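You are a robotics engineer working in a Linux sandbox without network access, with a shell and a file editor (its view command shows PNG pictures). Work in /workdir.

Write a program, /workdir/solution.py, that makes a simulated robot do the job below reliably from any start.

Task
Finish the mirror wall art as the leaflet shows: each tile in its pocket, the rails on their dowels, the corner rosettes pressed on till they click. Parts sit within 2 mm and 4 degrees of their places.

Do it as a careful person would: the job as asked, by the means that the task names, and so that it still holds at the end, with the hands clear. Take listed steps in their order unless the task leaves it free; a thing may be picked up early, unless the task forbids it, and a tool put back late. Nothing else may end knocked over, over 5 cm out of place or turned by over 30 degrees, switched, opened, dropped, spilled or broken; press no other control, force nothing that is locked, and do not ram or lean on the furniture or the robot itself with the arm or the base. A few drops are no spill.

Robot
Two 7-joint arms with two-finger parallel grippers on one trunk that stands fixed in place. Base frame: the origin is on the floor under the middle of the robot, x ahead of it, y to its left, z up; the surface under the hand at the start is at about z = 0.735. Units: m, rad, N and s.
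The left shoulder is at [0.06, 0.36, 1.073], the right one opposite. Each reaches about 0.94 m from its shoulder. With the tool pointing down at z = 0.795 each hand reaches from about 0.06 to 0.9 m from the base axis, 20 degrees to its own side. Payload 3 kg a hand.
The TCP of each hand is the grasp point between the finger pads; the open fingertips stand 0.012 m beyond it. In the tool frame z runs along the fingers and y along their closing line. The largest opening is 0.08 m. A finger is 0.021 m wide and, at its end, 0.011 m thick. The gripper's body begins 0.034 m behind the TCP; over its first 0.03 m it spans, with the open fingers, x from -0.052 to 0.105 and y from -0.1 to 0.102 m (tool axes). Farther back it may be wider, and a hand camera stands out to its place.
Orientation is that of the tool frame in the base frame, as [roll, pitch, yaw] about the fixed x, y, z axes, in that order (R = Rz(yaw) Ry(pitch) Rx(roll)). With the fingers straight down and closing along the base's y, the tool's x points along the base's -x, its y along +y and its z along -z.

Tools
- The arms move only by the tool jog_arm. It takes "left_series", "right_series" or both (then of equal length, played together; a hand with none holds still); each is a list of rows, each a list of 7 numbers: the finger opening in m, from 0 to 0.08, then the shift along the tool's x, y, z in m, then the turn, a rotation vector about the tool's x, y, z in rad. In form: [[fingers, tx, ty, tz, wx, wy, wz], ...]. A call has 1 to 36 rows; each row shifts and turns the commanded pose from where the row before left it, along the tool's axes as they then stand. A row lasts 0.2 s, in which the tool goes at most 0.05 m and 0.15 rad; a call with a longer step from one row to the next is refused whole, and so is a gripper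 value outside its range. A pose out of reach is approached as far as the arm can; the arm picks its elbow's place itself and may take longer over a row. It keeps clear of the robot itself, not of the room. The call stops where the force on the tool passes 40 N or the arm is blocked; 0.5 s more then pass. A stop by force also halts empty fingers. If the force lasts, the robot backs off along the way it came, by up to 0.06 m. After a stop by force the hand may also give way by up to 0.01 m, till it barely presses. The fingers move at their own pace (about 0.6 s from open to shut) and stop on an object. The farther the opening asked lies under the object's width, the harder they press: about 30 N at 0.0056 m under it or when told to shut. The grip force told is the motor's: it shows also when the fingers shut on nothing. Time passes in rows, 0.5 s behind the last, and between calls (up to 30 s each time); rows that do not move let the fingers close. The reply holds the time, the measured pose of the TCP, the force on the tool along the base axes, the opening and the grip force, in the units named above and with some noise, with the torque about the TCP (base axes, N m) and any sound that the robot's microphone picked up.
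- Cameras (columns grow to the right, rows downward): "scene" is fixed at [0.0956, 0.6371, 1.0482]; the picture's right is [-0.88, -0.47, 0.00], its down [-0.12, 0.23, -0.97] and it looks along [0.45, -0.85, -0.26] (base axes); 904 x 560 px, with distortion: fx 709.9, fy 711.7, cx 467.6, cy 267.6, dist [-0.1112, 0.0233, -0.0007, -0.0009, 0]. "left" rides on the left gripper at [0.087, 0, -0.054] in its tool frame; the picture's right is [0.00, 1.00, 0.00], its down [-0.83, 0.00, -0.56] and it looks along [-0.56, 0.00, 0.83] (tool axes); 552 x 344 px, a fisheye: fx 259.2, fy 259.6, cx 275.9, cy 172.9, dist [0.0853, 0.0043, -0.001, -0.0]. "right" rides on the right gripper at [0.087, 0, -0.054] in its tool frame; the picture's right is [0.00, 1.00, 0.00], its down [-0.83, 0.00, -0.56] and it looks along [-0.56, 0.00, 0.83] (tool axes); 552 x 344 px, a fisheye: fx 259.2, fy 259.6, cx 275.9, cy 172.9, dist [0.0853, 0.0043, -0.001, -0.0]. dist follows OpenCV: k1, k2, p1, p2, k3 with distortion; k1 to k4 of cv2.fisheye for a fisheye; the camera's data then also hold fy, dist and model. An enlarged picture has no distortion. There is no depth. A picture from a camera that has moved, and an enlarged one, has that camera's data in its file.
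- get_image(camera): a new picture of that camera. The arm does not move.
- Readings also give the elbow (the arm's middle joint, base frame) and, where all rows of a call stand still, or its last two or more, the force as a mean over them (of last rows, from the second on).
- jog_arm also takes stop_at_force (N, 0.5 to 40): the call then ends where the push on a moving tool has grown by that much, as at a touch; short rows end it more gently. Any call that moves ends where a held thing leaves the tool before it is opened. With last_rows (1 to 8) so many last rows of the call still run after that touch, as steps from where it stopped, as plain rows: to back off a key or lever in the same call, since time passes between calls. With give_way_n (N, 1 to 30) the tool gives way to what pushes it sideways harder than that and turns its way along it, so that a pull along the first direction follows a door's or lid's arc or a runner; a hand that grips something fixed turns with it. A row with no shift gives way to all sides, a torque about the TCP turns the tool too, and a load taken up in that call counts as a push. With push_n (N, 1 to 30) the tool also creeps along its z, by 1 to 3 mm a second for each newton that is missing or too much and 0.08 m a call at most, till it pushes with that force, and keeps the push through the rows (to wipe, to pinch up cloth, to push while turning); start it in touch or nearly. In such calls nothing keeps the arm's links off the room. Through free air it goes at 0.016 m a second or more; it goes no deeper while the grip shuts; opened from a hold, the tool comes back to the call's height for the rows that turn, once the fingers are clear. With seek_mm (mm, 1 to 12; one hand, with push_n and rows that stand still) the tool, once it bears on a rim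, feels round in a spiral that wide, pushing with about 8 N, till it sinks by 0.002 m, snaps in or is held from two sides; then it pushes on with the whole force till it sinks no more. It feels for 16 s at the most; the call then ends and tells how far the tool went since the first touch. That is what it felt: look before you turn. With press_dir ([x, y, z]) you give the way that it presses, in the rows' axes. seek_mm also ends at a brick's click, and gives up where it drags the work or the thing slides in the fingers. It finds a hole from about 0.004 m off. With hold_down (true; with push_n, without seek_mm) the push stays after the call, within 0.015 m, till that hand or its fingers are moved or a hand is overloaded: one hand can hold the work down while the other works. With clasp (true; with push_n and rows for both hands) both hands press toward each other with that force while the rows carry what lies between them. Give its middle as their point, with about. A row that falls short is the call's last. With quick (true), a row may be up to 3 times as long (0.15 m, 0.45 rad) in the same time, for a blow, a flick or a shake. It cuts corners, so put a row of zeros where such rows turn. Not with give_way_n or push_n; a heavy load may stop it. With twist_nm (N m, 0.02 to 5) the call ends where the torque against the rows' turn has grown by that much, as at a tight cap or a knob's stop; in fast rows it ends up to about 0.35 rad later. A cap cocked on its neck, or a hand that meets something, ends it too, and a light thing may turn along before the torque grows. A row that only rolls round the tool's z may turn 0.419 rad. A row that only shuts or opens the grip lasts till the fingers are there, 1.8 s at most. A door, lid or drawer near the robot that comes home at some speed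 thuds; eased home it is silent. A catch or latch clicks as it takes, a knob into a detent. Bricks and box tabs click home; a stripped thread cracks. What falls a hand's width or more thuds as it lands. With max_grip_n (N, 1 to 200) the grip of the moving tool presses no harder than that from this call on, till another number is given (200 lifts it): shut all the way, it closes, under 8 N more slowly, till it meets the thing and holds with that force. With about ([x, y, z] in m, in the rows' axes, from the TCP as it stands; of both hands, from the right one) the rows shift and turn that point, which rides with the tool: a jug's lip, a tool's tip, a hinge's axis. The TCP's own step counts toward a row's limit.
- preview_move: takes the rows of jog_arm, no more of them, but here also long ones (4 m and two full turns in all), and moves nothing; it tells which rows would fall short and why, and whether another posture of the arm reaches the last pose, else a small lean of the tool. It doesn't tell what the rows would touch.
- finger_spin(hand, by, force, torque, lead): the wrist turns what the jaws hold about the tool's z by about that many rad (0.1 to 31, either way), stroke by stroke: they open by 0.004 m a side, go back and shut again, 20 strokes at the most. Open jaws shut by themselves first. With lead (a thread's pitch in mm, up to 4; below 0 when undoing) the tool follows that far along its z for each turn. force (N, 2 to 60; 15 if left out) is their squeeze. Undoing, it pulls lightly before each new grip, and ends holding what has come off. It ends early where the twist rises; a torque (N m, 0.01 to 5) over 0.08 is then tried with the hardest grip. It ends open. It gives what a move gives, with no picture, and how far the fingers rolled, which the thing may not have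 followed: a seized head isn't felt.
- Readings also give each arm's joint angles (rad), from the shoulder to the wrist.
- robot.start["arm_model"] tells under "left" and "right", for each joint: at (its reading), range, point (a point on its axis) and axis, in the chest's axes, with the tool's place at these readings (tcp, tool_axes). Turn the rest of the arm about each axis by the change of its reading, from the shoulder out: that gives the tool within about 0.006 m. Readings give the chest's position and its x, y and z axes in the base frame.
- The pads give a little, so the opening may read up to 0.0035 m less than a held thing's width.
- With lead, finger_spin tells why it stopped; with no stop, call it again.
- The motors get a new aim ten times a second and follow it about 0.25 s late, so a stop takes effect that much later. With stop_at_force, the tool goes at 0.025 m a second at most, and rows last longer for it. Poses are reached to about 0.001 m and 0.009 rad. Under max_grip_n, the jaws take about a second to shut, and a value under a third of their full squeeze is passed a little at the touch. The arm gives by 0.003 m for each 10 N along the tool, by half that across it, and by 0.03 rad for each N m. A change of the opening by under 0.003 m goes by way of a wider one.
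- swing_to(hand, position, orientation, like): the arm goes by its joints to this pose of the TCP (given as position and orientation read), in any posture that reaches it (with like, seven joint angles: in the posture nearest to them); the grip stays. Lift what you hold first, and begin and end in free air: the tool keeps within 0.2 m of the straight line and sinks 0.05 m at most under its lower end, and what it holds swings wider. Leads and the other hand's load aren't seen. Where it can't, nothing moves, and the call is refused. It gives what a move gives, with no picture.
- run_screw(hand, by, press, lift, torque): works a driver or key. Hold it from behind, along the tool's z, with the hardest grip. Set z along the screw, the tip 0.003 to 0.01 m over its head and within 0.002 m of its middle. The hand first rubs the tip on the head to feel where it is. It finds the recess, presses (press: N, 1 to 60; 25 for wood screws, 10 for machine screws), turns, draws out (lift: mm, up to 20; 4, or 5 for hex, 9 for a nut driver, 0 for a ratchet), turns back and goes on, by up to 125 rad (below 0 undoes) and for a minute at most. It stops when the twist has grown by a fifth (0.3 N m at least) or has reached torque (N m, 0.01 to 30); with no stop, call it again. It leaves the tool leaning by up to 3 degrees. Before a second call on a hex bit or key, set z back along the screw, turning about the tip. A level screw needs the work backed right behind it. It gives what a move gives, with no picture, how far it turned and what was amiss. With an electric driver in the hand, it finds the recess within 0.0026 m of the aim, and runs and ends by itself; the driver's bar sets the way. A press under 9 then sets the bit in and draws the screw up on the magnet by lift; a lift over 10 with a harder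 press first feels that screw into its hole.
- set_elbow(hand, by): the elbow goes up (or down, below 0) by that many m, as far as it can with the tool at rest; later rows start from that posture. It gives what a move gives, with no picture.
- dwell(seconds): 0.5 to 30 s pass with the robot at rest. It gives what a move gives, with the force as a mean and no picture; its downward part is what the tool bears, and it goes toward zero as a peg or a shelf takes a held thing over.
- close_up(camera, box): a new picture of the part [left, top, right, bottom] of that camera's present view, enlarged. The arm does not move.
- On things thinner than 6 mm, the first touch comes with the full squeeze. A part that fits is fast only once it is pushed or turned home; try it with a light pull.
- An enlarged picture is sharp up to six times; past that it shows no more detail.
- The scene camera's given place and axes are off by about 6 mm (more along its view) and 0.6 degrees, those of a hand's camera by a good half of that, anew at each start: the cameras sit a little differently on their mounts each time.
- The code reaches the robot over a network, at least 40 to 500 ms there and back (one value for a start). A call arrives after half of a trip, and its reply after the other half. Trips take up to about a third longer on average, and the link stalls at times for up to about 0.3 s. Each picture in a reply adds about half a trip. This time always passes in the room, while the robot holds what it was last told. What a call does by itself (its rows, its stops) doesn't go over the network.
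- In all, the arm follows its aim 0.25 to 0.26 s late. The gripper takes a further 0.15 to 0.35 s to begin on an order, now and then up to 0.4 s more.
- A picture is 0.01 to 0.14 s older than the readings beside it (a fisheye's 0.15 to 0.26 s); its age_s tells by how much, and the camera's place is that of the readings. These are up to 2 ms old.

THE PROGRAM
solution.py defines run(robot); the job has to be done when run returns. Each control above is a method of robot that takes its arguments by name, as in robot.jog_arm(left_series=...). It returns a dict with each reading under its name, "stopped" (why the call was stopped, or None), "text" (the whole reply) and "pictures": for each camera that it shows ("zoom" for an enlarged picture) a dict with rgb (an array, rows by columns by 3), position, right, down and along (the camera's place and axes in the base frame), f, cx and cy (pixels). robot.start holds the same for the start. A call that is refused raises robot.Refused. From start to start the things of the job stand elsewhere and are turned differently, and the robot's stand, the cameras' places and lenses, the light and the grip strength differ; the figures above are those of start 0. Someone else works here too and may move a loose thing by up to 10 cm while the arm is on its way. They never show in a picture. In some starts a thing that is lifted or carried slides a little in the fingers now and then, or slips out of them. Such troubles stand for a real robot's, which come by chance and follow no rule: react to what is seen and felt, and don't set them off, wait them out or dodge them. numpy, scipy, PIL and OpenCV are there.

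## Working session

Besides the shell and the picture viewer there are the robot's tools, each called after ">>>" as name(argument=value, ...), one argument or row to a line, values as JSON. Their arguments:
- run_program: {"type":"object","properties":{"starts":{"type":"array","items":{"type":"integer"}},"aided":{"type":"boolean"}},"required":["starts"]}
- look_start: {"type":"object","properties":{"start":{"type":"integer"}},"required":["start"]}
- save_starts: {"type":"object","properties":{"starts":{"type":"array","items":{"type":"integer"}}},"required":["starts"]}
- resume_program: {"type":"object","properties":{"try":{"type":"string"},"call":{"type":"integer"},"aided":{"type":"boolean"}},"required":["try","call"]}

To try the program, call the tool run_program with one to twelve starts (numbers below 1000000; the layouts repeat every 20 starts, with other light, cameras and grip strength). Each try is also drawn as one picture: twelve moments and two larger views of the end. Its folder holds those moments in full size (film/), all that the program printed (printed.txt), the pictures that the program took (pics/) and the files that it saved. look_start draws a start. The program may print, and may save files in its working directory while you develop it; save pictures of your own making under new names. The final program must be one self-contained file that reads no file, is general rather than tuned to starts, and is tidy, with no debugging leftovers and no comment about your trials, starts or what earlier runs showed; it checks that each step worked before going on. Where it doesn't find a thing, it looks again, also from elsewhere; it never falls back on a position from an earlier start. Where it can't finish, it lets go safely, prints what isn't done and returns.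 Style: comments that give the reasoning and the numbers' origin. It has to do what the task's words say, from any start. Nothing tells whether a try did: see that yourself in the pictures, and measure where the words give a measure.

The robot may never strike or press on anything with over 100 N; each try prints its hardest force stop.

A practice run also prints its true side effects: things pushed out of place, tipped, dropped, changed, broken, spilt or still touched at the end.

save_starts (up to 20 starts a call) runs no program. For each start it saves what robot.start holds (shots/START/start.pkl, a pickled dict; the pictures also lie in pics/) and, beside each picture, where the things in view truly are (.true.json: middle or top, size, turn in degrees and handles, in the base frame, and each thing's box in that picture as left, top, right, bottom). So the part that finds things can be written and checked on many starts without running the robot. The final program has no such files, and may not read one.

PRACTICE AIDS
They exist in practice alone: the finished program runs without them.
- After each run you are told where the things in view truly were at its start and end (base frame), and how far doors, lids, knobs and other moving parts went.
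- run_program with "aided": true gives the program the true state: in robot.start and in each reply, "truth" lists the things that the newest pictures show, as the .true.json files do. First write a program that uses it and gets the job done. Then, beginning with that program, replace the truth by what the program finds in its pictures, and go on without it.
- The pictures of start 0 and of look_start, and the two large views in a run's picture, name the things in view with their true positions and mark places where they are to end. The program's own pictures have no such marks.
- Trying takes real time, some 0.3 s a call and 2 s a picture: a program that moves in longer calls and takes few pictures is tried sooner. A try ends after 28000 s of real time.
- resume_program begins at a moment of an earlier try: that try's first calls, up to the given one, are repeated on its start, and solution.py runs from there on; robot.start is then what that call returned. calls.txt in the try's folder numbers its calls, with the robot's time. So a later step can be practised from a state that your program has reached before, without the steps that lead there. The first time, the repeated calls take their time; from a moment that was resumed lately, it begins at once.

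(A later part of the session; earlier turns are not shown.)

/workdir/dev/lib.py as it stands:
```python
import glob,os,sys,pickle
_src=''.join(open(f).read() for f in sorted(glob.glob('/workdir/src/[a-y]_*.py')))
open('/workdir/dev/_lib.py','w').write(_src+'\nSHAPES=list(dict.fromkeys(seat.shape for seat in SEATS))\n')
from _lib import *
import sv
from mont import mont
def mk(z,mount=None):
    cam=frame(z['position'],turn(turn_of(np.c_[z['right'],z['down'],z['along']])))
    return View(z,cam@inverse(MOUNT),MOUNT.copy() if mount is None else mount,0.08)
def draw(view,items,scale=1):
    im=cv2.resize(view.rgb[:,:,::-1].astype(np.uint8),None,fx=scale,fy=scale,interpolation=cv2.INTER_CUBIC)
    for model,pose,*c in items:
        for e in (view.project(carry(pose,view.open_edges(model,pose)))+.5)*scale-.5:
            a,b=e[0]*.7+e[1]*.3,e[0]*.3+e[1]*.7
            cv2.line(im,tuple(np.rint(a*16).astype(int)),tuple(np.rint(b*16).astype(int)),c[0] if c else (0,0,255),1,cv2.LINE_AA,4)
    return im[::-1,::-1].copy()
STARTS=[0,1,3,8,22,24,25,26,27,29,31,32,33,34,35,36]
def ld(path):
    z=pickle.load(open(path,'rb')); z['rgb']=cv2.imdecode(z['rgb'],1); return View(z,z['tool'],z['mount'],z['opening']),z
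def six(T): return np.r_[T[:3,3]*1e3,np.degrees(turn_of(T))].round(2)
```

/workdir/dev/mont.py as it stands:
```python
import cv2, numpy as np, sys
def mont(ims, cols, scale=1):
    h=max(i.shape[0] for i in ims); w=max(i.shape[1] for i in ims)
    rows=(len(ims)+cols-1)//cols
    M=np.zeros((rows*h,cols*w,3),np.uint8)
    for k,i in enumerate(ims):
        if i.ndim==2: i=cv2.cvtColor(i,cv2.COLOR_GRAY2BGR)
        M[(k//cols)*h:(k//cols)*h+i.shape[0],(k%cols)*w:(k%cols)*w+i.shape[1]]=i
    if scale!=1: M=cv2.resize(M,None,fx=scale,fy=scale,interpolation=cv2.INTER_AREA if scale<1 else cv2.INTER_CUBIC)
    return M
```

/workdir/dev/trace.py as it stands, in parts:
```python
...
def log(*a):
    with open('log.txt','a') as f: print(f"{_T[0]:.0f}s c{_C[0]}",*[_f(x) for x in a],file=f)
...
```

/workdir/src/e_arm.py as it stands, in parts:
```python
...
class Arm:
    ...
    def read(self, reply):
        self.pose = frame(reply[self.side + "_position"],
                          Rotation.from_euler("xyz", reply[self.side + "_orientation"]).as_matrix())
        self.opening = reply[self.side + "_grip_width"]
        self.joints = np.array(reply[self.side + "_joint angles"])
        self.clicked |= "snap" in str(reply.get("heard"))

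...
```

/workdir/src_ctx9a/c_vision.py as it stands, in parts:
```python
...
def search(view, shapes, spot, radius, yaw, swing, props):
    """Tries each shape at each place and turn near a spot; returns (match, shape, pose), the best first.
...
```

```bash
cd /workdir; for s in 107 108 109 110 115 116 117 119; do echo == $s; grep "X dropped\|aloft\|TROUBLE\|clear_panel" runs/049_start$s/log.txt | cut -c1-330 | awk '!/TROUBLE injected/' | head -16; done
```

```text
== 107
299s c141 X dropped <gold tile 47 x 20 0.89 [0.593, 0.18]> 13 17 [425.0, -227.2, 735.0, -83.7] [[[0.493, -0.034, 0.742], -96.0, 0], [[0.444, 0.017, 0.742], -140.0, 0], [[0.425, 0.161, 0.742], 29.0, 0], [[0.401, -0.155, 0.758], -72.0, 0], [[0.416, -0.2, 0.758], -72.0, 0], [[0.433, -0.253, 0.758], -71.0, 0], [[0.447, -0.294, 0.758
332s c156 clear_panel gold tile 47 x 20
692s c339 X dropped <long rail 0.89 [0.429, -0.489]> 12 19 [426.3, -226.7, 735.0, -83.6] [[[0.522, -0.216, 0.755], 97.0, 0], [[0.122, -0.171, 0.089], -58.0, 89], [[0.383, -0.528, 0.746], 0.0, 0], [[0.441, -0.584, 0.746], 5.0, 0]]
725s c354 clear_panel long rail
749s c363   aloft v85 [[0.65, 'long rail', [398.8, -239.1, 765.5, 0.2, -1.1, -71.9]], [0.57, 'long rail on its other side', [403.6, -237.3, 756.3, -0.4, -0.1, -71.5]]]
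766s c366   aloft v86 [[0.64, 'long rail', [398.7, -239.5, 765.4, 0.4, -1.6, -71.8]], [0.57, 'long rail on its other side', [402.8, -235.9, 755.4, -0.5, -0.4, -71.8]]]
882s c419 TROUBLE no part for step 5 is found
913s c434 clear_panel long rail
921s c437   aloft v102 [[0.67, 'long rail', [394.6, -227.6, 765.8, 2.0, -0.7, -71.4]], [0.57, 'long rail on its other side', [399.2, -225.4, 756.3, 0.2, -0.5, -71.8]]]
939s c440   aloft v103 [[0.65, 'long rail', [384.9, -218.9, 765.0, 0.8, -0.4, -71.6]], [0.56, 'long rail on its other side', [398.2, -226.3, 756.5, -0.5, 0.3, -71.5]]]
939s c440 TROUBLE no part for step 5 is found
971s c455 clear_panel long rail
978s c458   aloft v111 [[0.64, 'long rail', [455.0, -224.3, 764.9, -0.7, 0.7, -72.3]], [0.57, 'long rail on its other side', [451.6, -223.4, 762.4, 2.2, -3.1, 109.3]]]
993s c461   aloft v112 [[0.6, 'long rail', [449.8, -217.7, 756.6, 1.0, -0.2, -71.4]]]
993s c461 TROUBLE no part for step 5 is found
1026s c476 clear_panel long rail
== 108
282s c153 X dropped <gold tile 47 x 20 0.80 [0.697, 0.118]> 10 12 [555.0, -289.0, 735.0, -87.9] [[[0.621, -0.106, 0.742], -15.0, 0], [[0.664, -0.046, 0.742], 164.0, 0], [[0.858, 0.022, 0.742], -170.0, 0], [[0.537, -0.214, 0.758], -76.0, 0], [[0.549, -0.262, 0.758], -76.0, 0], [[0.561, -0.316, 0.758], -76.0, 0], [[0.573, -0.358, 
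314s c169 clear_panel gold tile 47 x 20
676s c363 X dropped <long rail 0.97 [0.632, -0.53]> 8 16 [555.9, -288.9, 735.0, -87.8] [[[0.46, -0.293, 0.755], 92.0, 0], [[0.656, -0.469, 0.744], 48.0, 90], [[0.635, -0.58, 0.746], 6.0, 0], [[0.605, -0.63, 0.746], 2.0, 0]]
704s c378 clear_panel long rail
956s c504 X dropped <rosette 0.80 [0.656, -0.101]> 8 9 [556.5, -288.9, 735.0, -87.8] [[[0.715, -0.238, 0.754], 88.0, 0]]
984s c519 clear_panel rosette
1072s c583   aloft v132 []
1152s c630 TROUBLE no part for step 6 is found
1180s c645 clear_panel rosette
1239s c690   aloft v161 [[0.57, 'rosette on its side', [485.6, -183.5, 761.3, 13.3, -12.6, 91.5]]]
1244s c693   aloft v162 []
1244s c693 TROUBLE no part for step 6 is found
1272s c708 clear_panel rosette
1331s c753   aloft v184 [[0.57, 'rosette on its side', [546.6, -329.1, 765.4, 0.5, 1.2, -44.1]]]
1336s c756   aloft v185 []
1336s c756 TROUBLE no part for step 6 is found
== 109
277s c144 X dropped <black tile 40 x 20 0.72 [0.499, 0.005]> 14 24 [436.0, -237.8, 735.0, -89.8] [[[0.494, 0.201, 0.742], -105.0, 0], [[0.495, -0.042, 0.747], -144.0, 90], [[0.535, 0.131, 0.742], 180.0, 0], [[0.42, -0.163, 0.758], -78.0, 0], [[0.43, -0.211, 0.758], -77.0, 0], [[0.441, -0.264, 0.758], -78.0, 0], [[0.451, -0.306, 
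309s c160 clear_panel black tile 40 x 20
434s c232   aloft v69 [[0.7, 'black tile 40 x 20', [363.9, -144.7, 756.4, 0.9, -1.0, -88.3]]]
438s c235   aloft v70 [[0.61, 'black tile 40 x 20', [368.2, -162.9, 756.1, 0.2, -0.4, -92.1]]]
494s c268 TROUBLE no part for step 3 is found
524s c283 clear_panel black tile 40 x 20
626s c337   aloft v101 [[0.7, 'black tile 40 x 20', [366.0, -150.8, 756.3, 0.3, -0.4, -94.2]]]
630s c340   aloft v102 [[0.59, 'black tile 40 x 20', [368.4, -164.0, 757.0, 0.6, -1.0, -88.9]]]
630s c340 TROUBLE no part for step 3 is found
660s c355 clear_panel black tile 40 x 20
808s c439 clear_panel black tile 40 x 20
921s c501   aloft v159 [[0.69, 'black tile 40 x 20', [366.5, -145.0, 756.0, 0.0, -0.5, -94.6]]]
925s c504   aloft v160 [[0.62, 'black tile 40 x 20', [368.3, -172.0, 756.0, 0.4, -0.8, -91.2]]]
925s c504 TROUBLE no part for step 3 is found
954s c519 clear_panel black tile 40 x 20
1069s c585   aloft v189 [[0.7, 'black tile 40 x 20', [366.3, -151.1, 756.5, 0.5, -0.2, -93.8]]]
== 110
287s c154 X dropped <silver tile 57 x 20 0.67 [0.548, 0.179]> 12 15 [562.9, -287.4, 735.0, -88.7] [[[0.473, 0.119, 0.742], -74.0, 0], [[0.538, 0.09, 0.742], -20.0, 0], [[0.591, -0.175, 0.763], -79.0, 0], [[0.545, -0.214, 0.758], -77.0, 0], [[0.557, -0.259, 0.758], -77.0, 0], [[0.57, -0.314, 0.758], -77.0, 0], [[0.579, -0.355, 0.
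316s c169 clear_panel silver tile 57 x 20
447s c248   aloft v66 [[0.54, 'silver tile 57 x 20', [492.7, -189.1, 756.7, -1.0, 1.1, -90.0]]]
451s c251   aloft v67 [[0.55, 'silver tile 57 x 20', [494.1, -198.9, 757.2, 0.2, -0.3, -88.4]]]
477s c262 TROUBLE something lies on the seat of the gold tile 47 x 20
531s c292 clear_panel silver tile 57 x 20
686s c378 clear_panel silver tile 57 x 20
828s c457   aloft v135 [[0.82, 'silver tile 57 x 20', [591.3, -174.2, 755.6, -3.1, 1.3, -80.0]]]
833s c460   aloft v136 [[0.85, 'silver tile 57 x 20', [590.8, -174.0, 756.1, 0.6, 0.5, -78.6]]]
1152s c650 X dropped <long rail 0.90 [0.586, -0.523]> 9 16 [563.1, -287.4, 735.0, -88.6] [[[0.467, -0.29, 0.755], 91.0, 0], [[0.617, -0.439, 0.761], 28.0, 7], [[0.593, -0.58, 0.746], 10.0, 0], [[0.517, -0.633, 0.746], 178.0, 0]]
1181s c665 clear_panel long rail
1210s c677   aloft v177 [[0.68, 'long rail on its side', [487.2, -287.1, 756.5, 3.8, -3.1, -88.6]], [0.62, 'long rail upside down', [485.8, -285.8, 756.4, -1.8, -2.0, 90.7]]]
1227s c680   aloft v178 [[0.66, 'long rail', [486.1, -289.2, 756.6, -0.4, -0.3, -88.9]], [0.57, 'long rail on its side', [485.3, -285.8, 756.3, 1.4, -0.8, -88.8]]]
1339s c765 TROUBLE the long rail does not go in
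1391s c795 clear_panel long rail
1415s c804   aloft v204 [[0.83, 'long rail', [616.2, -438.2, 745.1, -0.2, -1.7, -153.3]], [0.6, 'long rail on its side', [616.9, -432.3, 750.8, 2.7, -8.1, 29.9]]]
== 115
118s c50 TROUBLE the silver tile 50 x 30 has been moved
408s c186 X dropped <gold tile 47 x 20 0.78 [0.519, 0.197]> 20 24 [410.7, -206.7, 735.0, -91.1] [[[0.47, -0.021, 0.742], -165.0, 0], [[0.604, -0.288, 0.742], -82.0, 0], [[0.442, 0.145, 0.742], 83.0, 0], [[0.396, -0.132, 0.758], -79.0, 0], [[0.405, -0.18, 0.758], -79.0, 0], [[0.415, -0.233, 0.758], -79.0, 0], [[0.423, -0.276, 0.7
440s c201 clear_panel gold tile 47 x 20
882s c393 TROUBLE no part for step 4 is found
1026s c463 X dropped <long rail 0.98 [0.434, -0.472]> 12 18 [410.9, -206.7, 735.0, -91.1] [[[0.507, -0.209, 0.755], 89.0, 0], [[0.132, -0.24, 0.044], -90.0, 81], [[0.441, -0.517, 0.746], -8.0, 0], [[0.41, -0.589, 0.746], 0.0, 0]]
1057s c478 clear_panel long rail
1080s c487   aloft v115 [[0.78, 'long rail', [334.2, -209.9, 755.4, 0.2, -2.8, -91.2]], [0.67, 'long rail on its other side', [336.0, -209.3, 755.6, -1.5, -0.3, 88.8]]]
1102s c490   aloft v116 [[0.71, 'long rail', [333.8, -203.0, 758.0, 0.4, 1.7, -90.8]], [0.65, 'long rail on its side', [333.3, -204.2, 755.9, -0.4, -0.6, -91.2]]]
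1203s c538 TROUBLE no part for step 5 is found
1235s c553 clear_panel long rail
1245s c556   aloft v131 [[0.78, 'long rail', [334.3, -209.9, 756.6, 0.9, -0.3, -91.1]], [0.74, 'long rail upside down', [334.3, -210.2, 756.3, 1.3, -0.8, -91.1]]]
1268s c559   aloft v132 [[0.67, 'long rail', [336.1, -219.6, 756.5, 0.4, 0.3, -91.2]], [0.6, 'long rail on its other side', [338.5, -209.3, 757.0, 0.3, -1.0, -91.0]]]
1268s c559 TROUBLE no part for step 5 is found
1301s c574 clear_panel long rail
1309s c577   aloft v140 [[0.72, 'long rail', [334.0, -208.5, 756.2, 0.1, 1.7, -90.9]], [0.69, 'long rail on its other side', [332.1, -200.5, 756.6, 0.8, -0.1, 88.9]]]
1333s c580   aloft v141 [[0.67, 'long rail on its side', [351.3, -207.6, 765.1, 5.4, 3.9, -94.9]], [0.62, 'long rail', [358.6, -219.3, 765.5, 1.5, -1.4, -89.9]]]
== 116
290s c150 X dropped <black tile 40 x 20 0.76 [0.351, -0.055]> 20 27 [466.3, -294.1, 735.0, -91.6] [[[0.498, 0.102, 0.742], -87.0, 0], [[0.48, -0.106, 0.742], -45.0, 0], [[0.443, 0.118, 0.742], 118.0, 0], [[0.452, -0.219, 0.758], -80.0, 0], [[0.462, -0.267, 0.758], -80.0, 0], [[0.471, -0.322, 0.758], -80.0, 0], [[0.479, -0.363, 0
318s c165 clear_panel black tile 40 x 20
661s c352 X dropped <long rail 0.96 [0.481, -0.475]> 6 16 [467.0, -293.8, 735.0, -91.5] [[[0.496, -0.459, 0.758], 31.0, 135], [[0.56, -0.528, 0.746], 1.0, 0], [[0.471, -0.158, 0.755], -2.0, 0], [[0.429, -0.601, 0.746], 149.0, 0]]
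690s c367 clear_panel long rail
724s c382   aloft v84 [[0.6, 'long rail upside down', [489.0, -459.5, 748.4, 15.0, -13.8, -148.3]], [0.6, 'long rail', [492.5, -448.6, 749.3, 8.4, 9.8, -147.8]]]
743s c385   aloft v85 [[0.77, 'long rail upside down', [487.9, -457.5, 749.8, 8.6, 0.7, -149.3]], [0.66, 'long rail', [495.4, -453.3, 748.2, 11.9, 0.3, -149.2]]]
792s c413 clear_panel long rail
830s c431   aloft v99 [[0.79, 'long rail', [390.8, -283.9, 756.2, 0.4, 2.5, -91.1]]]
852s c434   aloft v100 [[0.74, 'long rail', [392.4, -297.1, 756.3, 1.0, 0.1, -91.6]], [0.65, 'long rail on its side', [394.4, -287.7, 757.3, 0.8, 0.3, -91.6]]]
873s c445 TROUBLE something lies on the seat of the long rail
926s c475 clear_panel long rail
954s c490   aloft v117 [[0.74, 'long rail', [397.5, -289.3, 756.8, -0.4, 0.1, -92.7]], [0.62, 'long rail on its side', [491.4, -448.9, 748.5, 1.2, -7.7, 27.2]]]
972s c493   aloft v118 [[0.77, 'long rail', [391.0, -287.8, 755.5, 0.5, -0.6, -91.5]], [0.69, 'long rail on its side', [392.0, -288.9, 757.1, -0.0, 1.3, -91.3]]]
1022s c520 clear_panel long rail
1057s c535   aloft v131 [[0.66, 'long rail on its other side', [396.2, -295.8, 756.0, 0.8, -0.1, 87.9]], [0.63, 'long rail on its side', [397.0, -295.9, 756.4, -0.6, -1.0, 87.5]]]
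1089s c540   aloft v132 [[0.76, 'long rail', [391.5, -295.6, 756.1, -0.1, -0.4, 88.5]], [0.68, 'long rail on its side', [393.3, -301.3, 756.9, -0.9, 0.7, 88.5]]]
== 117
336s c155 X dropped <black tile 40 x 20 0.76 [0.595, -0.06]> 7 9 [400.9, -201.6, 735.0, -87.4] [[[0.492, 0.141, 0.742], 2.0, 0], [[0.492, -0.137, 0.759], -84.0, 90], [[0.332, 0.199, 0.742], -112.0, 0], [[0.381, -0.128, 0.758], -76.0, 0], [[0.393, -0.175, 0.758], -75.0, 0], [[0.407, -0.228, 0.758], -76.0, 0], [[0.419, -0.271, 0.7
367s c170 clear_panel black tile 40 x 20
476s c230   aloft v62 [[0.62, 'black tile 40 x 20', [328.0, -124.6, 756.4, -0.5, -0.0, -87.9]]]
480s c233   aloft v63 [[0.61, 'black tile 40 x 20', [333.0, -123.7, 756.5, 0.2, -0.1, -87.0]]]
545s c269 TROUBLE no part for step 3 is found
578s c284 clear_panel black tile 40 x 20
668s c332   aloft v92 [[0.59, 'black tile 40 x 20', [331.2, -131.7, 756.6, 0.1, -0.0, -86.3]]]
673s c335   aloft v93 [[0.67, 'black tile 40 x 20', [329.6, -117.7, 755.6, -1.4, -0.3, -87.4]]]
673s c335 TROUBLE no part for step 3 is found
706s c350 clear_panel black tile 40 x 20
807s c404   aloft v118 [[0.62, 'black tile 40 x 20', [324.8, -123.4, 756.3, -0.3, 0.2, -77.3]]]
812s c407   aloft v119 [[0.64, 'black tile 40 x 20', [320.7, -115.7, 756.3, -0.2, 0.2, -87.4]]]
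812s c407 TROUBLE no part for step 3 is found
844s c422 clear_panel black tile 40 x 20
932s c470   aloft v142 [[0.67, 'black tile 40 x 20', [332.8, -128.4, 756.7, 0.8, -0.2, -90.0]]]
937s c473   aloft v143 [[0.66, 'black tile 40 x 20', [326.1, -129.0, 755.7, 0.0, -0.3, -85.8]]]
== 119
284s c143 X dropped <black tile 40 x 20 0.76 [0.651, -0.213]> 16 21 [493.4, -231.2, 735.0, -87.3] [[[0.626, 0.045, 0.742], -26.0, 0], [[0.559, -0.195, 0.763], -112.0, 0], [[0.628, 0.206, 0.742], 120.0, 0], [[0.473, -0.157, 0.758], -75.0, 0], [[0.486, -0.204, 0.758], -75.0, 0], [[0.501, -0.258, 0.758], -75.0, 0], [[0.51, -0.299, 
314s c158 clear_panel black tile 40 x 20
419s c218   aloft v61 [[0.83, 'black tile 40 x 20', [559.3, -195.7, 755.9, -1.2, -0.2, -111.9]]]
422s c221   aloft v62 [[0.81, 'black tile 40 x 20', [558.9, -196.4, 756.3, 2.4, 0.1, -111.5]]]
548s c292 TROUBLE the panel has moved
860s c442 X dropped <long rail 0.89 [0.515, -0.485]> 8 16 [493.7, -231.4, 735.0, -87.4] [[[0.397, -0.236, 0.755], 93.0, 0], [[0.542, -0.409, 0.744], 6.0, 90], [[0.53, -0.531, 0.746], -3.0, 0], [[0.521, -0.591, 0.746], -13.0, 0]]
890s c457 clear_panel long rail
1205s c613 X dropped <rosette 0.79 [0.697, -0.526]> 8 16 [494.2, -231.5, 735.0, -87.3] [[[0.627, 0.128, 0.754], -93.0, 0]]
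1234s c628 clear_panel rosette
```

```bash
cd /workdir; grep -l "held thing left" runs/*/log.txt | while read f; do echo "$f $(grep -c 'held thing left' $f) $(grep 'held thing left' $f | head -2 | sed 's/STOP stopped in//; s/: the held thing left the tool; the commanded pose is now the measured one//' | tr '\n' ' ') $(grep -B6 'held thing left' $f | grep ' take ' | tail -1 | cut -d' ' -f4-12) n=$(grep -B100000 -m1 'held thing left' $f | grep -c ' held \[')"; done | cut -c1-230; ls runs | cut -d_ -f1 | uniq -c | tr '\n' ' '
```

```text
runs/019_start22/log.txt 1 78s c36     row 7 (right hand) [508.5, -384.9, 818.0, -160.3] 0.0  right <long rail 1.05 [0.532, -0.424]> [0.0, 0.0, 24.0, n=1
runs/021_start24/log.txt 1 131s c57     row 7 (right hand) [412.6, -460.7, 826.3, -167.0] 0.0  right <long rail 0.84 [0.422, -0.508]> [0.0, 0.0, 24.0, n=2
runs/030_start0/log.txt 1 762s c371     row 7 (right hand) [564.4, -300.6, 835.3, 178.7] 0.0  right <rosette 0.79 [0.666, -0.277]> [0.0, 0.0, 36.0, 180.0] n=15
runs/031_start12/log.txt 1 903s c462     row 10 (right hand) [436.0, -41.6, 819.1, -177.7] 0.0  right <rosette 0.77 [0.553, -0.011]> [0.0, 0.0, 36.0, 180.0] n=16
runs/034_start42/log.txt 1 690s c354     row 8 (right hand) [525.5, -389.5, 820.1, -174.7] 0.0  right <short rail 0.86 [0.526, -0.516]> [0.0, 0.0, 25.0, n=15
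runs/035_start64/log.txt 1 874s c399     row 10 (right hand) [375.9, -244.7, 820.7, -176.1] 0.0  right <short rail 0.85 [0.421, -0.464]> [0.0, 0.0, 25.6, n=14
runs/035_start69/log.txt 1 748s c394     row 7 (right hand) [437.0, -417.8, 821.0, 176.5] 0.0  right <short rail 0.88 [0.438, -0.515]> [0.0, 0.0, 25.6, n=14
runs/035_start75/log.txt 1 609s c282     row 8 (right hand) [459.4, -366.5, 819.7, -157.6] 0.0  right <long rail 1.02 [0.443, -0.427]> [0.0, 0.0, 25.6, n=11
runs/036_start9/log.txt 1 457s c231     row 11 (right hand) [435.1, -373.9, 810.4, -179.6] 0.0  right <short rail 0.88 [0.463, -0.51]> [0.0, 0.0, 25.6, n=4
runs/044_start9/log.txt 1 101s c52     row 16 (right hand) [523.1, -250.3, 820.6, -96.7] 0.0  right <long rail 0.93 [0.415, -0.422]> [0.0, 0.0, 25.6, n=1
runs/048_start101/log.txt 1 980s c462     row 11 (right hand) [427.5, -299.9, 824.1, -174.3] 0.0  right <short rail 0.88 [0.436, -0.562]> [0.0, 0.0, 25.6, n=16
runs/048_start114/log.txt 1 793s c385     row 8 (left hand) [295.0, -354.4, 825.0, -73.0] 0.0  left <short rail 0.89 [0.276, -0.434]> [0.0, 0.0, 27.8, n=14
```

```bash
cd /workdir; python3 - <<'EOF'
import cv2,glob,numpy as np
for s in (108,110): print(sorted(glob.glob(f'runs/049_start{s}/film/*'))[-4:])
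EOF
cd dev; cat > an55.py <<'EOF'
from lib import *
import sys,re
ims=[]
for run in sys.argv[1:]:
    L=open(f'/workdir/runs/{run}/log.txt').read().split('\n')
    i=max(k for k,l in enumerate(L) if 'X dropped' in l)
    n=int(next(re.search(r'fit v(\d+) panel',l).group(1) for l in L[i:] if 'panel' in l and 'fit v' in l))
    row=[cv2.resize(ld(f'/workdir/runs/{run}/v{k}.pkl')[0].rgb.astype(np.uint8)[::-1,::-1,::-1],(520,520)) for k in (n-6,n-5,n-4,n-3,n-2,n-1)]
    ims+= [np.hstack(row[2::-1]),np.hstack(row[3:])]
cv2.imwrite('o.png',np.vstack(ims))
EOF
python3 an55.py 049_start108 049_start110
```

```text
['runs/049_start108/film/08_934s.png', 'runs/049_start108/film/09_1120s.png', 'runs/049_start108/film/10_1311s.png', 'runs/049_start108/film/11_1554s.png']
['runs/049_start110/film/08_1290s.png', 'runs/049_start110/film/09_1589s.png', 'runs/049_start110/film/10_1951s.png', 'runs/049_start110/film/11_2313s.png']
```

View /workdir/dev/o.png

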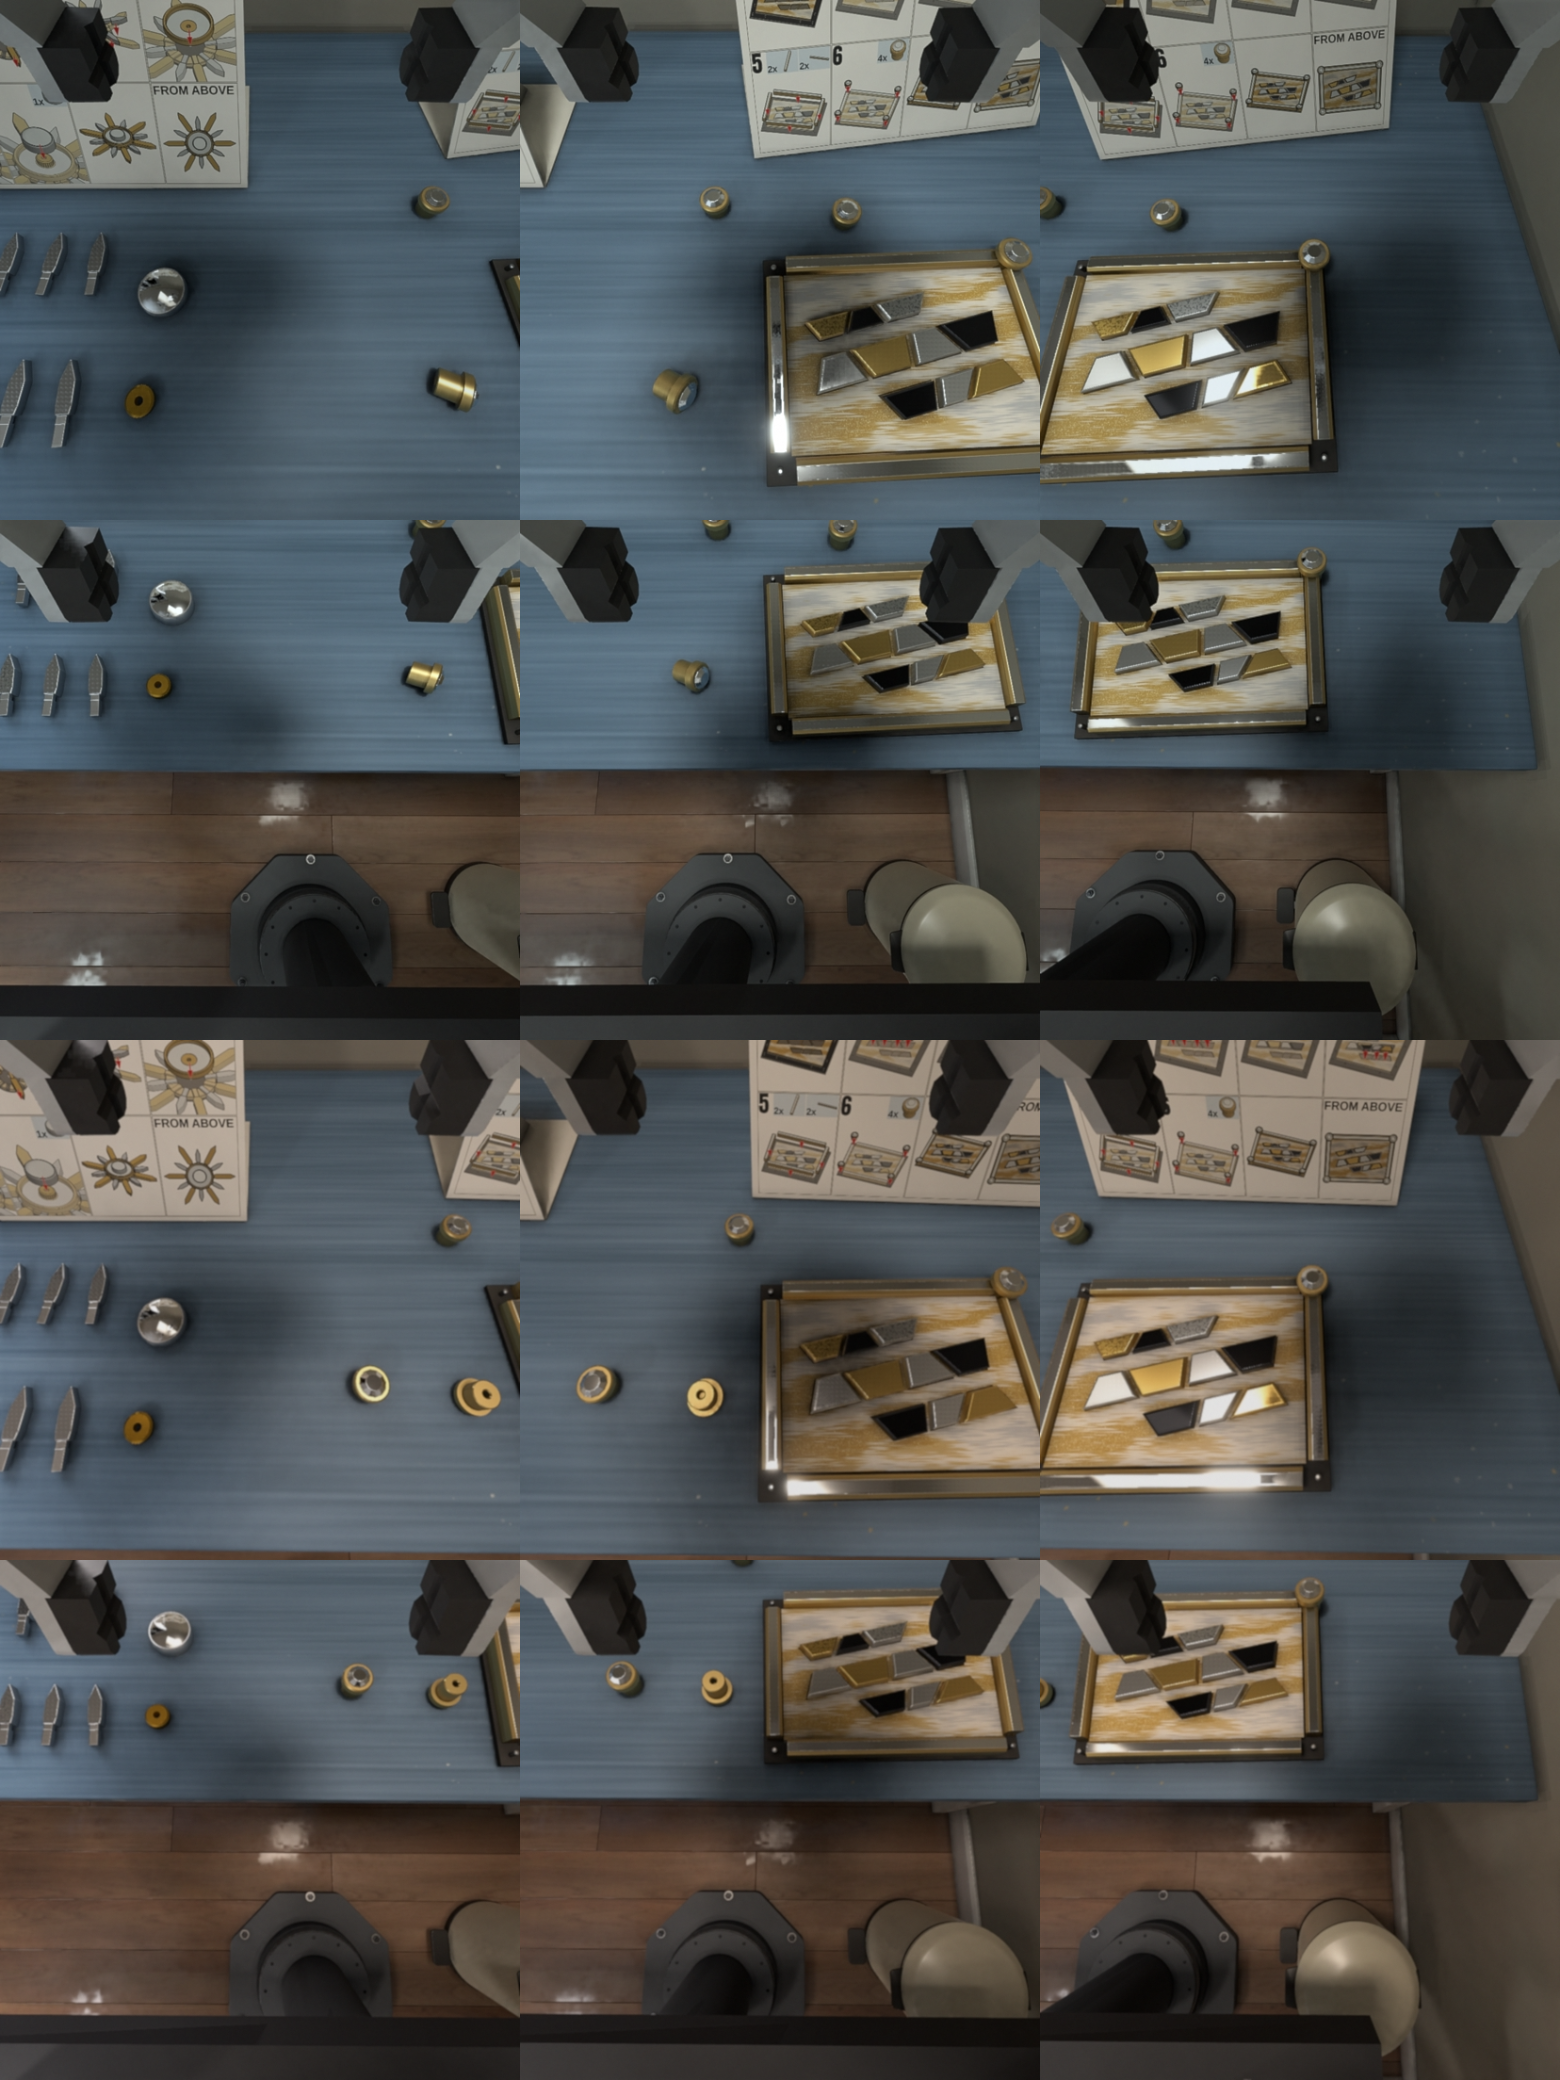

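```bash
cd /workdir; wc -l src/*.py; cat src/a_geom.py src/b_kit.py
```

```text
   146 src/a_geom.py
   123 src/b_kit.py
   239 src/c_vision.py
   292 src/d_survey.py
   286 src/e_arm.py
   274 src/f_plan.py
   548 src/g_job.py
  1908 total
import functools
import itertools

import cv2
import numpy as np
from scipy import ndimage
from scipy.optimize import least_squares
from scipy.spatial import ConvexHull
from scipy.spatial.transform import Rotation

MM = 0.001
TABLE = 0.735                      # height of the table top, from the robot's description
UP = np.array([0.0, 0.0, 1.0])


# ---------------------------------------------------------------- geometry

def frame(position=(0, 0, 0), axes=np.eye(3)):
    """A pose as a 4 x 4 matrix."""
    pose = np.eye(4)
    pose[:3, :3], pose[:3, 3] = axes, position
    return pose


def turn(vector):
    return Rotation.from_rotvec(vector).as_matrix()


def turn_of(axes):
    return Rotation.from_matrix(axes[:3, :3]).as_rotvec()


def nudge(six):
    """The pose that shifts by the first three numbers and turns by the last three."""
    return frame(six[:3], turn(six[3:6]))


def inverse(pose):
    return frame(-pose[:3, :3].T @ pose[:3, 3], pose[:3, :3].T)


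def carry(pose, points):
    return np.asarray(points) @ pose[:3, :3].T + pose[:3, 3]


def flat(x, y, yaw=0.0, z=TABLE):
    """The pose of a thing that stands upright."""
    return frame((x, y, z), turn(UP * yaw))


def yaw_of(pose):
    return np.arctan2(pose[1, 0], pose[0, 0])


def shifted(pose, by):
    return frame(pose[:3, 3] + by, pose[:3, :3])


def wrap(angle):
    return (angle + np.pi) % (2 * np.pi) - np.pi


def heading(angle):
    return np.array([np.cos(angle), np.sin(angle), 0.0])


def apart(a, b):
    """Distance between two points, seen from above."""
    return float(np.hypot(a[0] - b[0], a[1] - b[1]))


def ring(outline, z):
    return np.c_[outline, np.full(len(outline), z)]


def rectangle(half_x, half_y):
    return np.array([[-half_x, -half_y], [half_x, -half_y], [half_x, half_y], [-half_x, half_y]])


def circle(radius, count=24):
    angles = np.arange(count) * 2 * np.pi / count
    return radius * np.c_[np.cos(angles), np.sin(angles)]


def inset(outline, by):
    """A counter-clockwise convex outline with each side moved inward."""
    ahead = np.roll(outline, -1, 0) - outline
    after = ahead[:, ::-1] * [-1, 1] / np.linalg.norm(ahead, axis=1)[:, None]
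    before = np.roll(after, 1, 0)
    return outline + by * (before + after) / (1 + (before * after).sum(1))[:, None]


def sides(points):
    return list(zip(points, np.roll(points, -1, 0)))


def chop(lines, length):
    """Cuts lines into short pieces; the picture is asked about each piece on its own."""
    pieces = []
    for a, b in lines:
        points = np.linspace(a, b, max(1, round(np.linalg.norm(b - a) / length)) + 1)
        pieces += zip(points[:-1], points[1:])
    return np.array(pieces)


class Solid:
    """A convex body, kept as its corners and its planes (outward normal, offset)."""

    def __init__(self, corners, planes=None):
        self.corners = np.asarray(corners, float)
        self.planes = np.unique(ConvexHull(self.corners).equations.round(7), axis=0) if planes is None else planes
        self.box = self.corners.min(0), self.corners.max(0)

    def at(self, pose):
        return Solid(carry(pose, self.corners), self.planes @ inverse(pose))

    def heights(self, points):
        return points @ self.planes[:, :3].T + self.planes[:, 3]

    def bends_at(self, point):
        """Whether a point of the surface lies on an edge."""
        return np.ptp(self.planes[np.abs(self.heights(point)) < 1e-6, :3], axis=0).max() > 0.01

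    def gap(self, other):
        """A distance that the two bodies keep at the least; below 0 they may overlap."""
        return max(self.heights(other.corners).min(0).max(), other.heights(self.corners).min(0).max())

    def hides(self, eye, points, skin=0.15 * MM):
        """Which of the points the body covers. The skin keeps its own front edges in sight."""
        start, end = self.heights(points) + skin, self.heights(eye)[..., None, :] + skin
        share = start / np.where(start == end, 1e-12, start - end)
        enters = np.where(start > 0, np.where(end < 0, share, np.inf), 0).max(-1)
        leaves = np.where(end > 0, np.where(start < 0, share, -np.inf), 1).min(-1)
        return enters < leaves


def block(xs, ys, zs):
    return Solid(np.array(list(itertools.product(xs, ys, zs))))


def column(points, bottom, top):
    """The upright solid that stands on the outline of these points."""
    outline = points[ConvexHull(points[:, :2]).vertices, :2]
    return Solid(np.vstack([ring(outline, bottom), ring(outline, top)]))


# ---------------------------------------------------------------- the kit
# All measures of the kit, in mm, are taken from calibrated close-ups of its parts. The panel's
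# frame has its origin under the panel's middle, x along its length and z up, as the leaflet draws it.

BASE, FACE = (148.5, 108.5, 9), (125, 85, 21.4)    # half length, half width, height of the rim
LEDGE, POCKET_FLOOR = 9, 16                        # the heights at which rails and rosettes, and tiles, sit
PLAY = 0.6                                         # on each side of a tile
ROW_TURN = np.radians(12)
# Leaflet step, colour, the row's offset and width, then the pocket's middle along the row,
# its length at half width, and the slant of its two ends in degrees.
TILES = [
    (2, "silver", 0, 30, -76.45, 40.6, 25, -25),
    (2, "gold", 0, 30, -26.06, 51.7, -25, 11),
    (2, "silver", 0, 30, 24.05, 39.6, 11, -31),
    (2, "black", 0, 30, 72.4, 48.65, -31, 18),
    (3, "gold", 42, 20, -73.05, 37.7, -27, 31),
    (3, "black", 42, 20, -34.05, 31.7, 31, -21.5),
    (3, "silver", 42, 20, 10.0, 47.65, -22, 35),
    (4, "black", -43, 24, -15.0, 45.8, -30, 18.5),
    (4, "silver", -43, 24, 28.6, 32.6, 18.5, 40),
    (4, "gold", -43, 24, 71.55, 44.8, 40, -22),
]
# Every part has a 1.5 mm bevel that leads it in, round its foot or its holes; from above it is never seen.
TILE_RINGS = [(0, 1.5), (0, 12.4), (1.6, 14)]      # inset and height
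RAIL_RINGS = [(9, 1.6), (9, 19.2), (5.4, 22)]      # half width and height
LONG_RAIL, SHORT_RAIL, RAIL_SEAM = 243, 163, 9.5   # the lengths, and the height of a line round the sides
STUD = (136, 96)                                   # the rails' dowels stand on the lines between the studs
STUD_HEAD = (3, 20)                                # radius and height of its bright outline
ROSETTE_RINGS = [[(13, 1), (13, 23.3)],            # radius and height: stem, cap and gem
                 [(18, 23.3), (18, 31.5), (16.5, 33)],
                 [(13.4, 34.6), (7.8, 38.2)]]
# How far above its seat a part can come to rest: on the pocket's rim, on the dowels, on the stud or the rails' ends.
RESTS = {"tile": [5.4 * MM], "rail": [9 * MM], "rosette": [13 * MM, 22 * MM]}


class Model:
    """A thing's shape: the edges that a picture can show, and the solids that it fills."""

    def __init__(self, edges, solids, faint=3.0):
        self.edges, self.solids = edges, solids
        self.faint = faint                         # the slope of colour, per pixel, that counts as half an edge


class Shape(Model):
    """One sort of part, with its origin under its middle and x along its length.

    It is made of layers, each the hull of some rings of points. Seams are lines on it that are no bends.
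    """

    def __init__(self, kind, name, colour, layers, period, seams=()):
        layers = [[points * MM for points in rings] for rings in layers]
        solids = [Solid(np.vstack(rings)) for rings in layers]
        lines = [line for rings in layers for points in rings for line in sides(points)]
        if kind != "rosette":
            lines += [line for lower, upper in zip(layers[0], layers[0][1:]) for line in zip(lower, upper)]
            lines = [line for line in lines if solids[0].bends_at(np.mean(line, 0))]
        super().__init__(chop(lines + [line * MM for line in seams], (3.5 if kind == "tile" else 5) * MM), solids)
        self.kind, self.name, self.colour = kind, name, colour
        self.period = period                       # the turn after which it looks the same, 0 if round
        self.corners = np.vstack([solid.corners for solid in solids])
        self.width, self.height = np.ptp(self.corners[:, 1]), self.corners[:, 2].max()
        self.radius = np.hypot(*self.corners[:, :2].T).max()
        self.hull = column(self.corners, 0, self.height)
        # A part that has fallen over counts as a shape of its own; fall is the upright part's pose in it.
        self.upright, self.fall, self.fallen = self, np.eye(4), []

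    def may_lie(self, how, rotation, layers, seams):
        """Adds the shape that the part has when it lies turned over by a rotation vector."""
        corners = np.vstack(sum(layers, [])) @ turn(rotation).T
        fall = frame(-corners.min(0) - np.ptp(corners, axis=0) * (0.5, 0.5, 0), turn(rotation))
        layers = [[carry(fall, points) for points in rings] for rings in layers]
        shape = Shape(self.kind, f"{self.name} {how}", self.colour, layers, 2 * np.pi, carry(fall, seams))
        shape.upright, shape.fall = self, frame(fall[:3, 3] * MM, fall[:3, :3])
        self.fallen.append(shape)


class Seat:
    """A place on the panel, the shape that belongs there and the leaflet's step that puts it there."""

    def __init__(self, step, shape, pose):
        self.step, self.shape, self.pose = step, shape, pose


def build_kit():
    """The panel's model and its seats in the leaflet's order."""
    seats, lines = [], []
    for step, colour, offset, width, middle, length, left, right in TILES:
        half, slants = width / 2 + PLAY, np.tan(np.radians([left, right]))
        pocket = np.array([[-length / 2 - half * slants[0], -half], [length / 2 - half * slants[1], -half],
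                           [length / 2 + half * slants[1], half], [-length / 2 + half * slants[0], half]])
        rings = [ring(inset(pocket, PLAY + by), z) for by, z in TILE_RINGS]
        tile = Shape("tile", f"{colour} tile {np.ptp(rings[0][:, 0]):.0f} x {width}", colour, [rings], 2 * np.pi)
        pose = flat(0, 0, ROW_TURN, 0) @ flat(middle * MM, offset * MM, 0, POCKET_FLOOR * MM)
        seats.append(Seat(step, tile, pose))
        lines += sides(carry(pose, ring(pocket, FACE[2] - POCKET_FLOOR) * MM))
    for name, length, (x, y), yaw in (("long rail", LONG_RAIL, (0, STUD[1]), 0),
                                      ("short rail", SHORT_RAIL, (STUD[0], 0), np.pi / 2)):
        rail = Shape("rail", name, "gold", [[ring(rectangle(length / 2, half), z) for half, z in RAIL_RINGS]], np.pi)
        rings = [ring(rectangle(length / 2, half), z) for half, z in [(9, 0)] + RAIL_RINGS[1:]]
        for how, quarters in (("on its side", 1), ("on its other side", -1), ("upside down", 2)):
            rail.may_lie(how, (quarters * np.pi / 2, 0, 0), [rings], sides(ring(rectangle(length / 2, 9), RAIL_SEAM)))
        seats += [Seat(5, rail, flat(side * x * MM, side * y * MM, yaw, LEDGE * MM)) for side in (1, -1)]
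    layers = [[ring(circle(radius), z) for radius, z in rings] for rings in ROSETTE_RINGS]
    rosette = Shape("rosette", "rosette", "gold", layers, 0)
    # Lying, it rests on the rims of stem and cap, and shows their flanks as lines.
    rosette.may_lie("on its side", (0, np.arctan2(23.3, 18 - 13), 0), layers,
                    [(rings[0][point], rings[1][point]) for rings in layers[:2] for point in (6, 18)])
    seats += [Seat(6, rosette, flat(x * MM, y * MM, 0, LEDGE * MM)) for x, y in rectangle(*STUD)]
    slabs = [[ring(rectangle(x, y), z) * MM for z in (0, top)] for x, y, top in (BASE, FACE)]
    lines += sides(slabs[1][1]) + sides(slabs[0][1]) + sides(slabs[0][0])
    lines += [line for stud in rectangle(*STUD) for line in sides(ring(circle(STUD_HEAD[0], 12) + stud, STUD_HEAD[1]) * MM)]
    return Model(chop(lines, 7 * MM), [Solid(np.vstack(rings)) for rings in slabs], faint=7.0), seats


PANEL, SEATS = build_kit()


def panel_with(seats):
    """The model of the panel with the parts in these seats. Tiles have play, so their edges are left out."""
    edges = [carry(seat.pose, seat.shape.edges[::2]) for seat in seats if seat.shape.kind != "tile"]
    return Model(np.vstack([PANEL.edges] + edges),
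                 PANEL.solids + [solid.at(seat.pose) for seat in seats for solid in seat.shape.solids], PANEL.faint)
```

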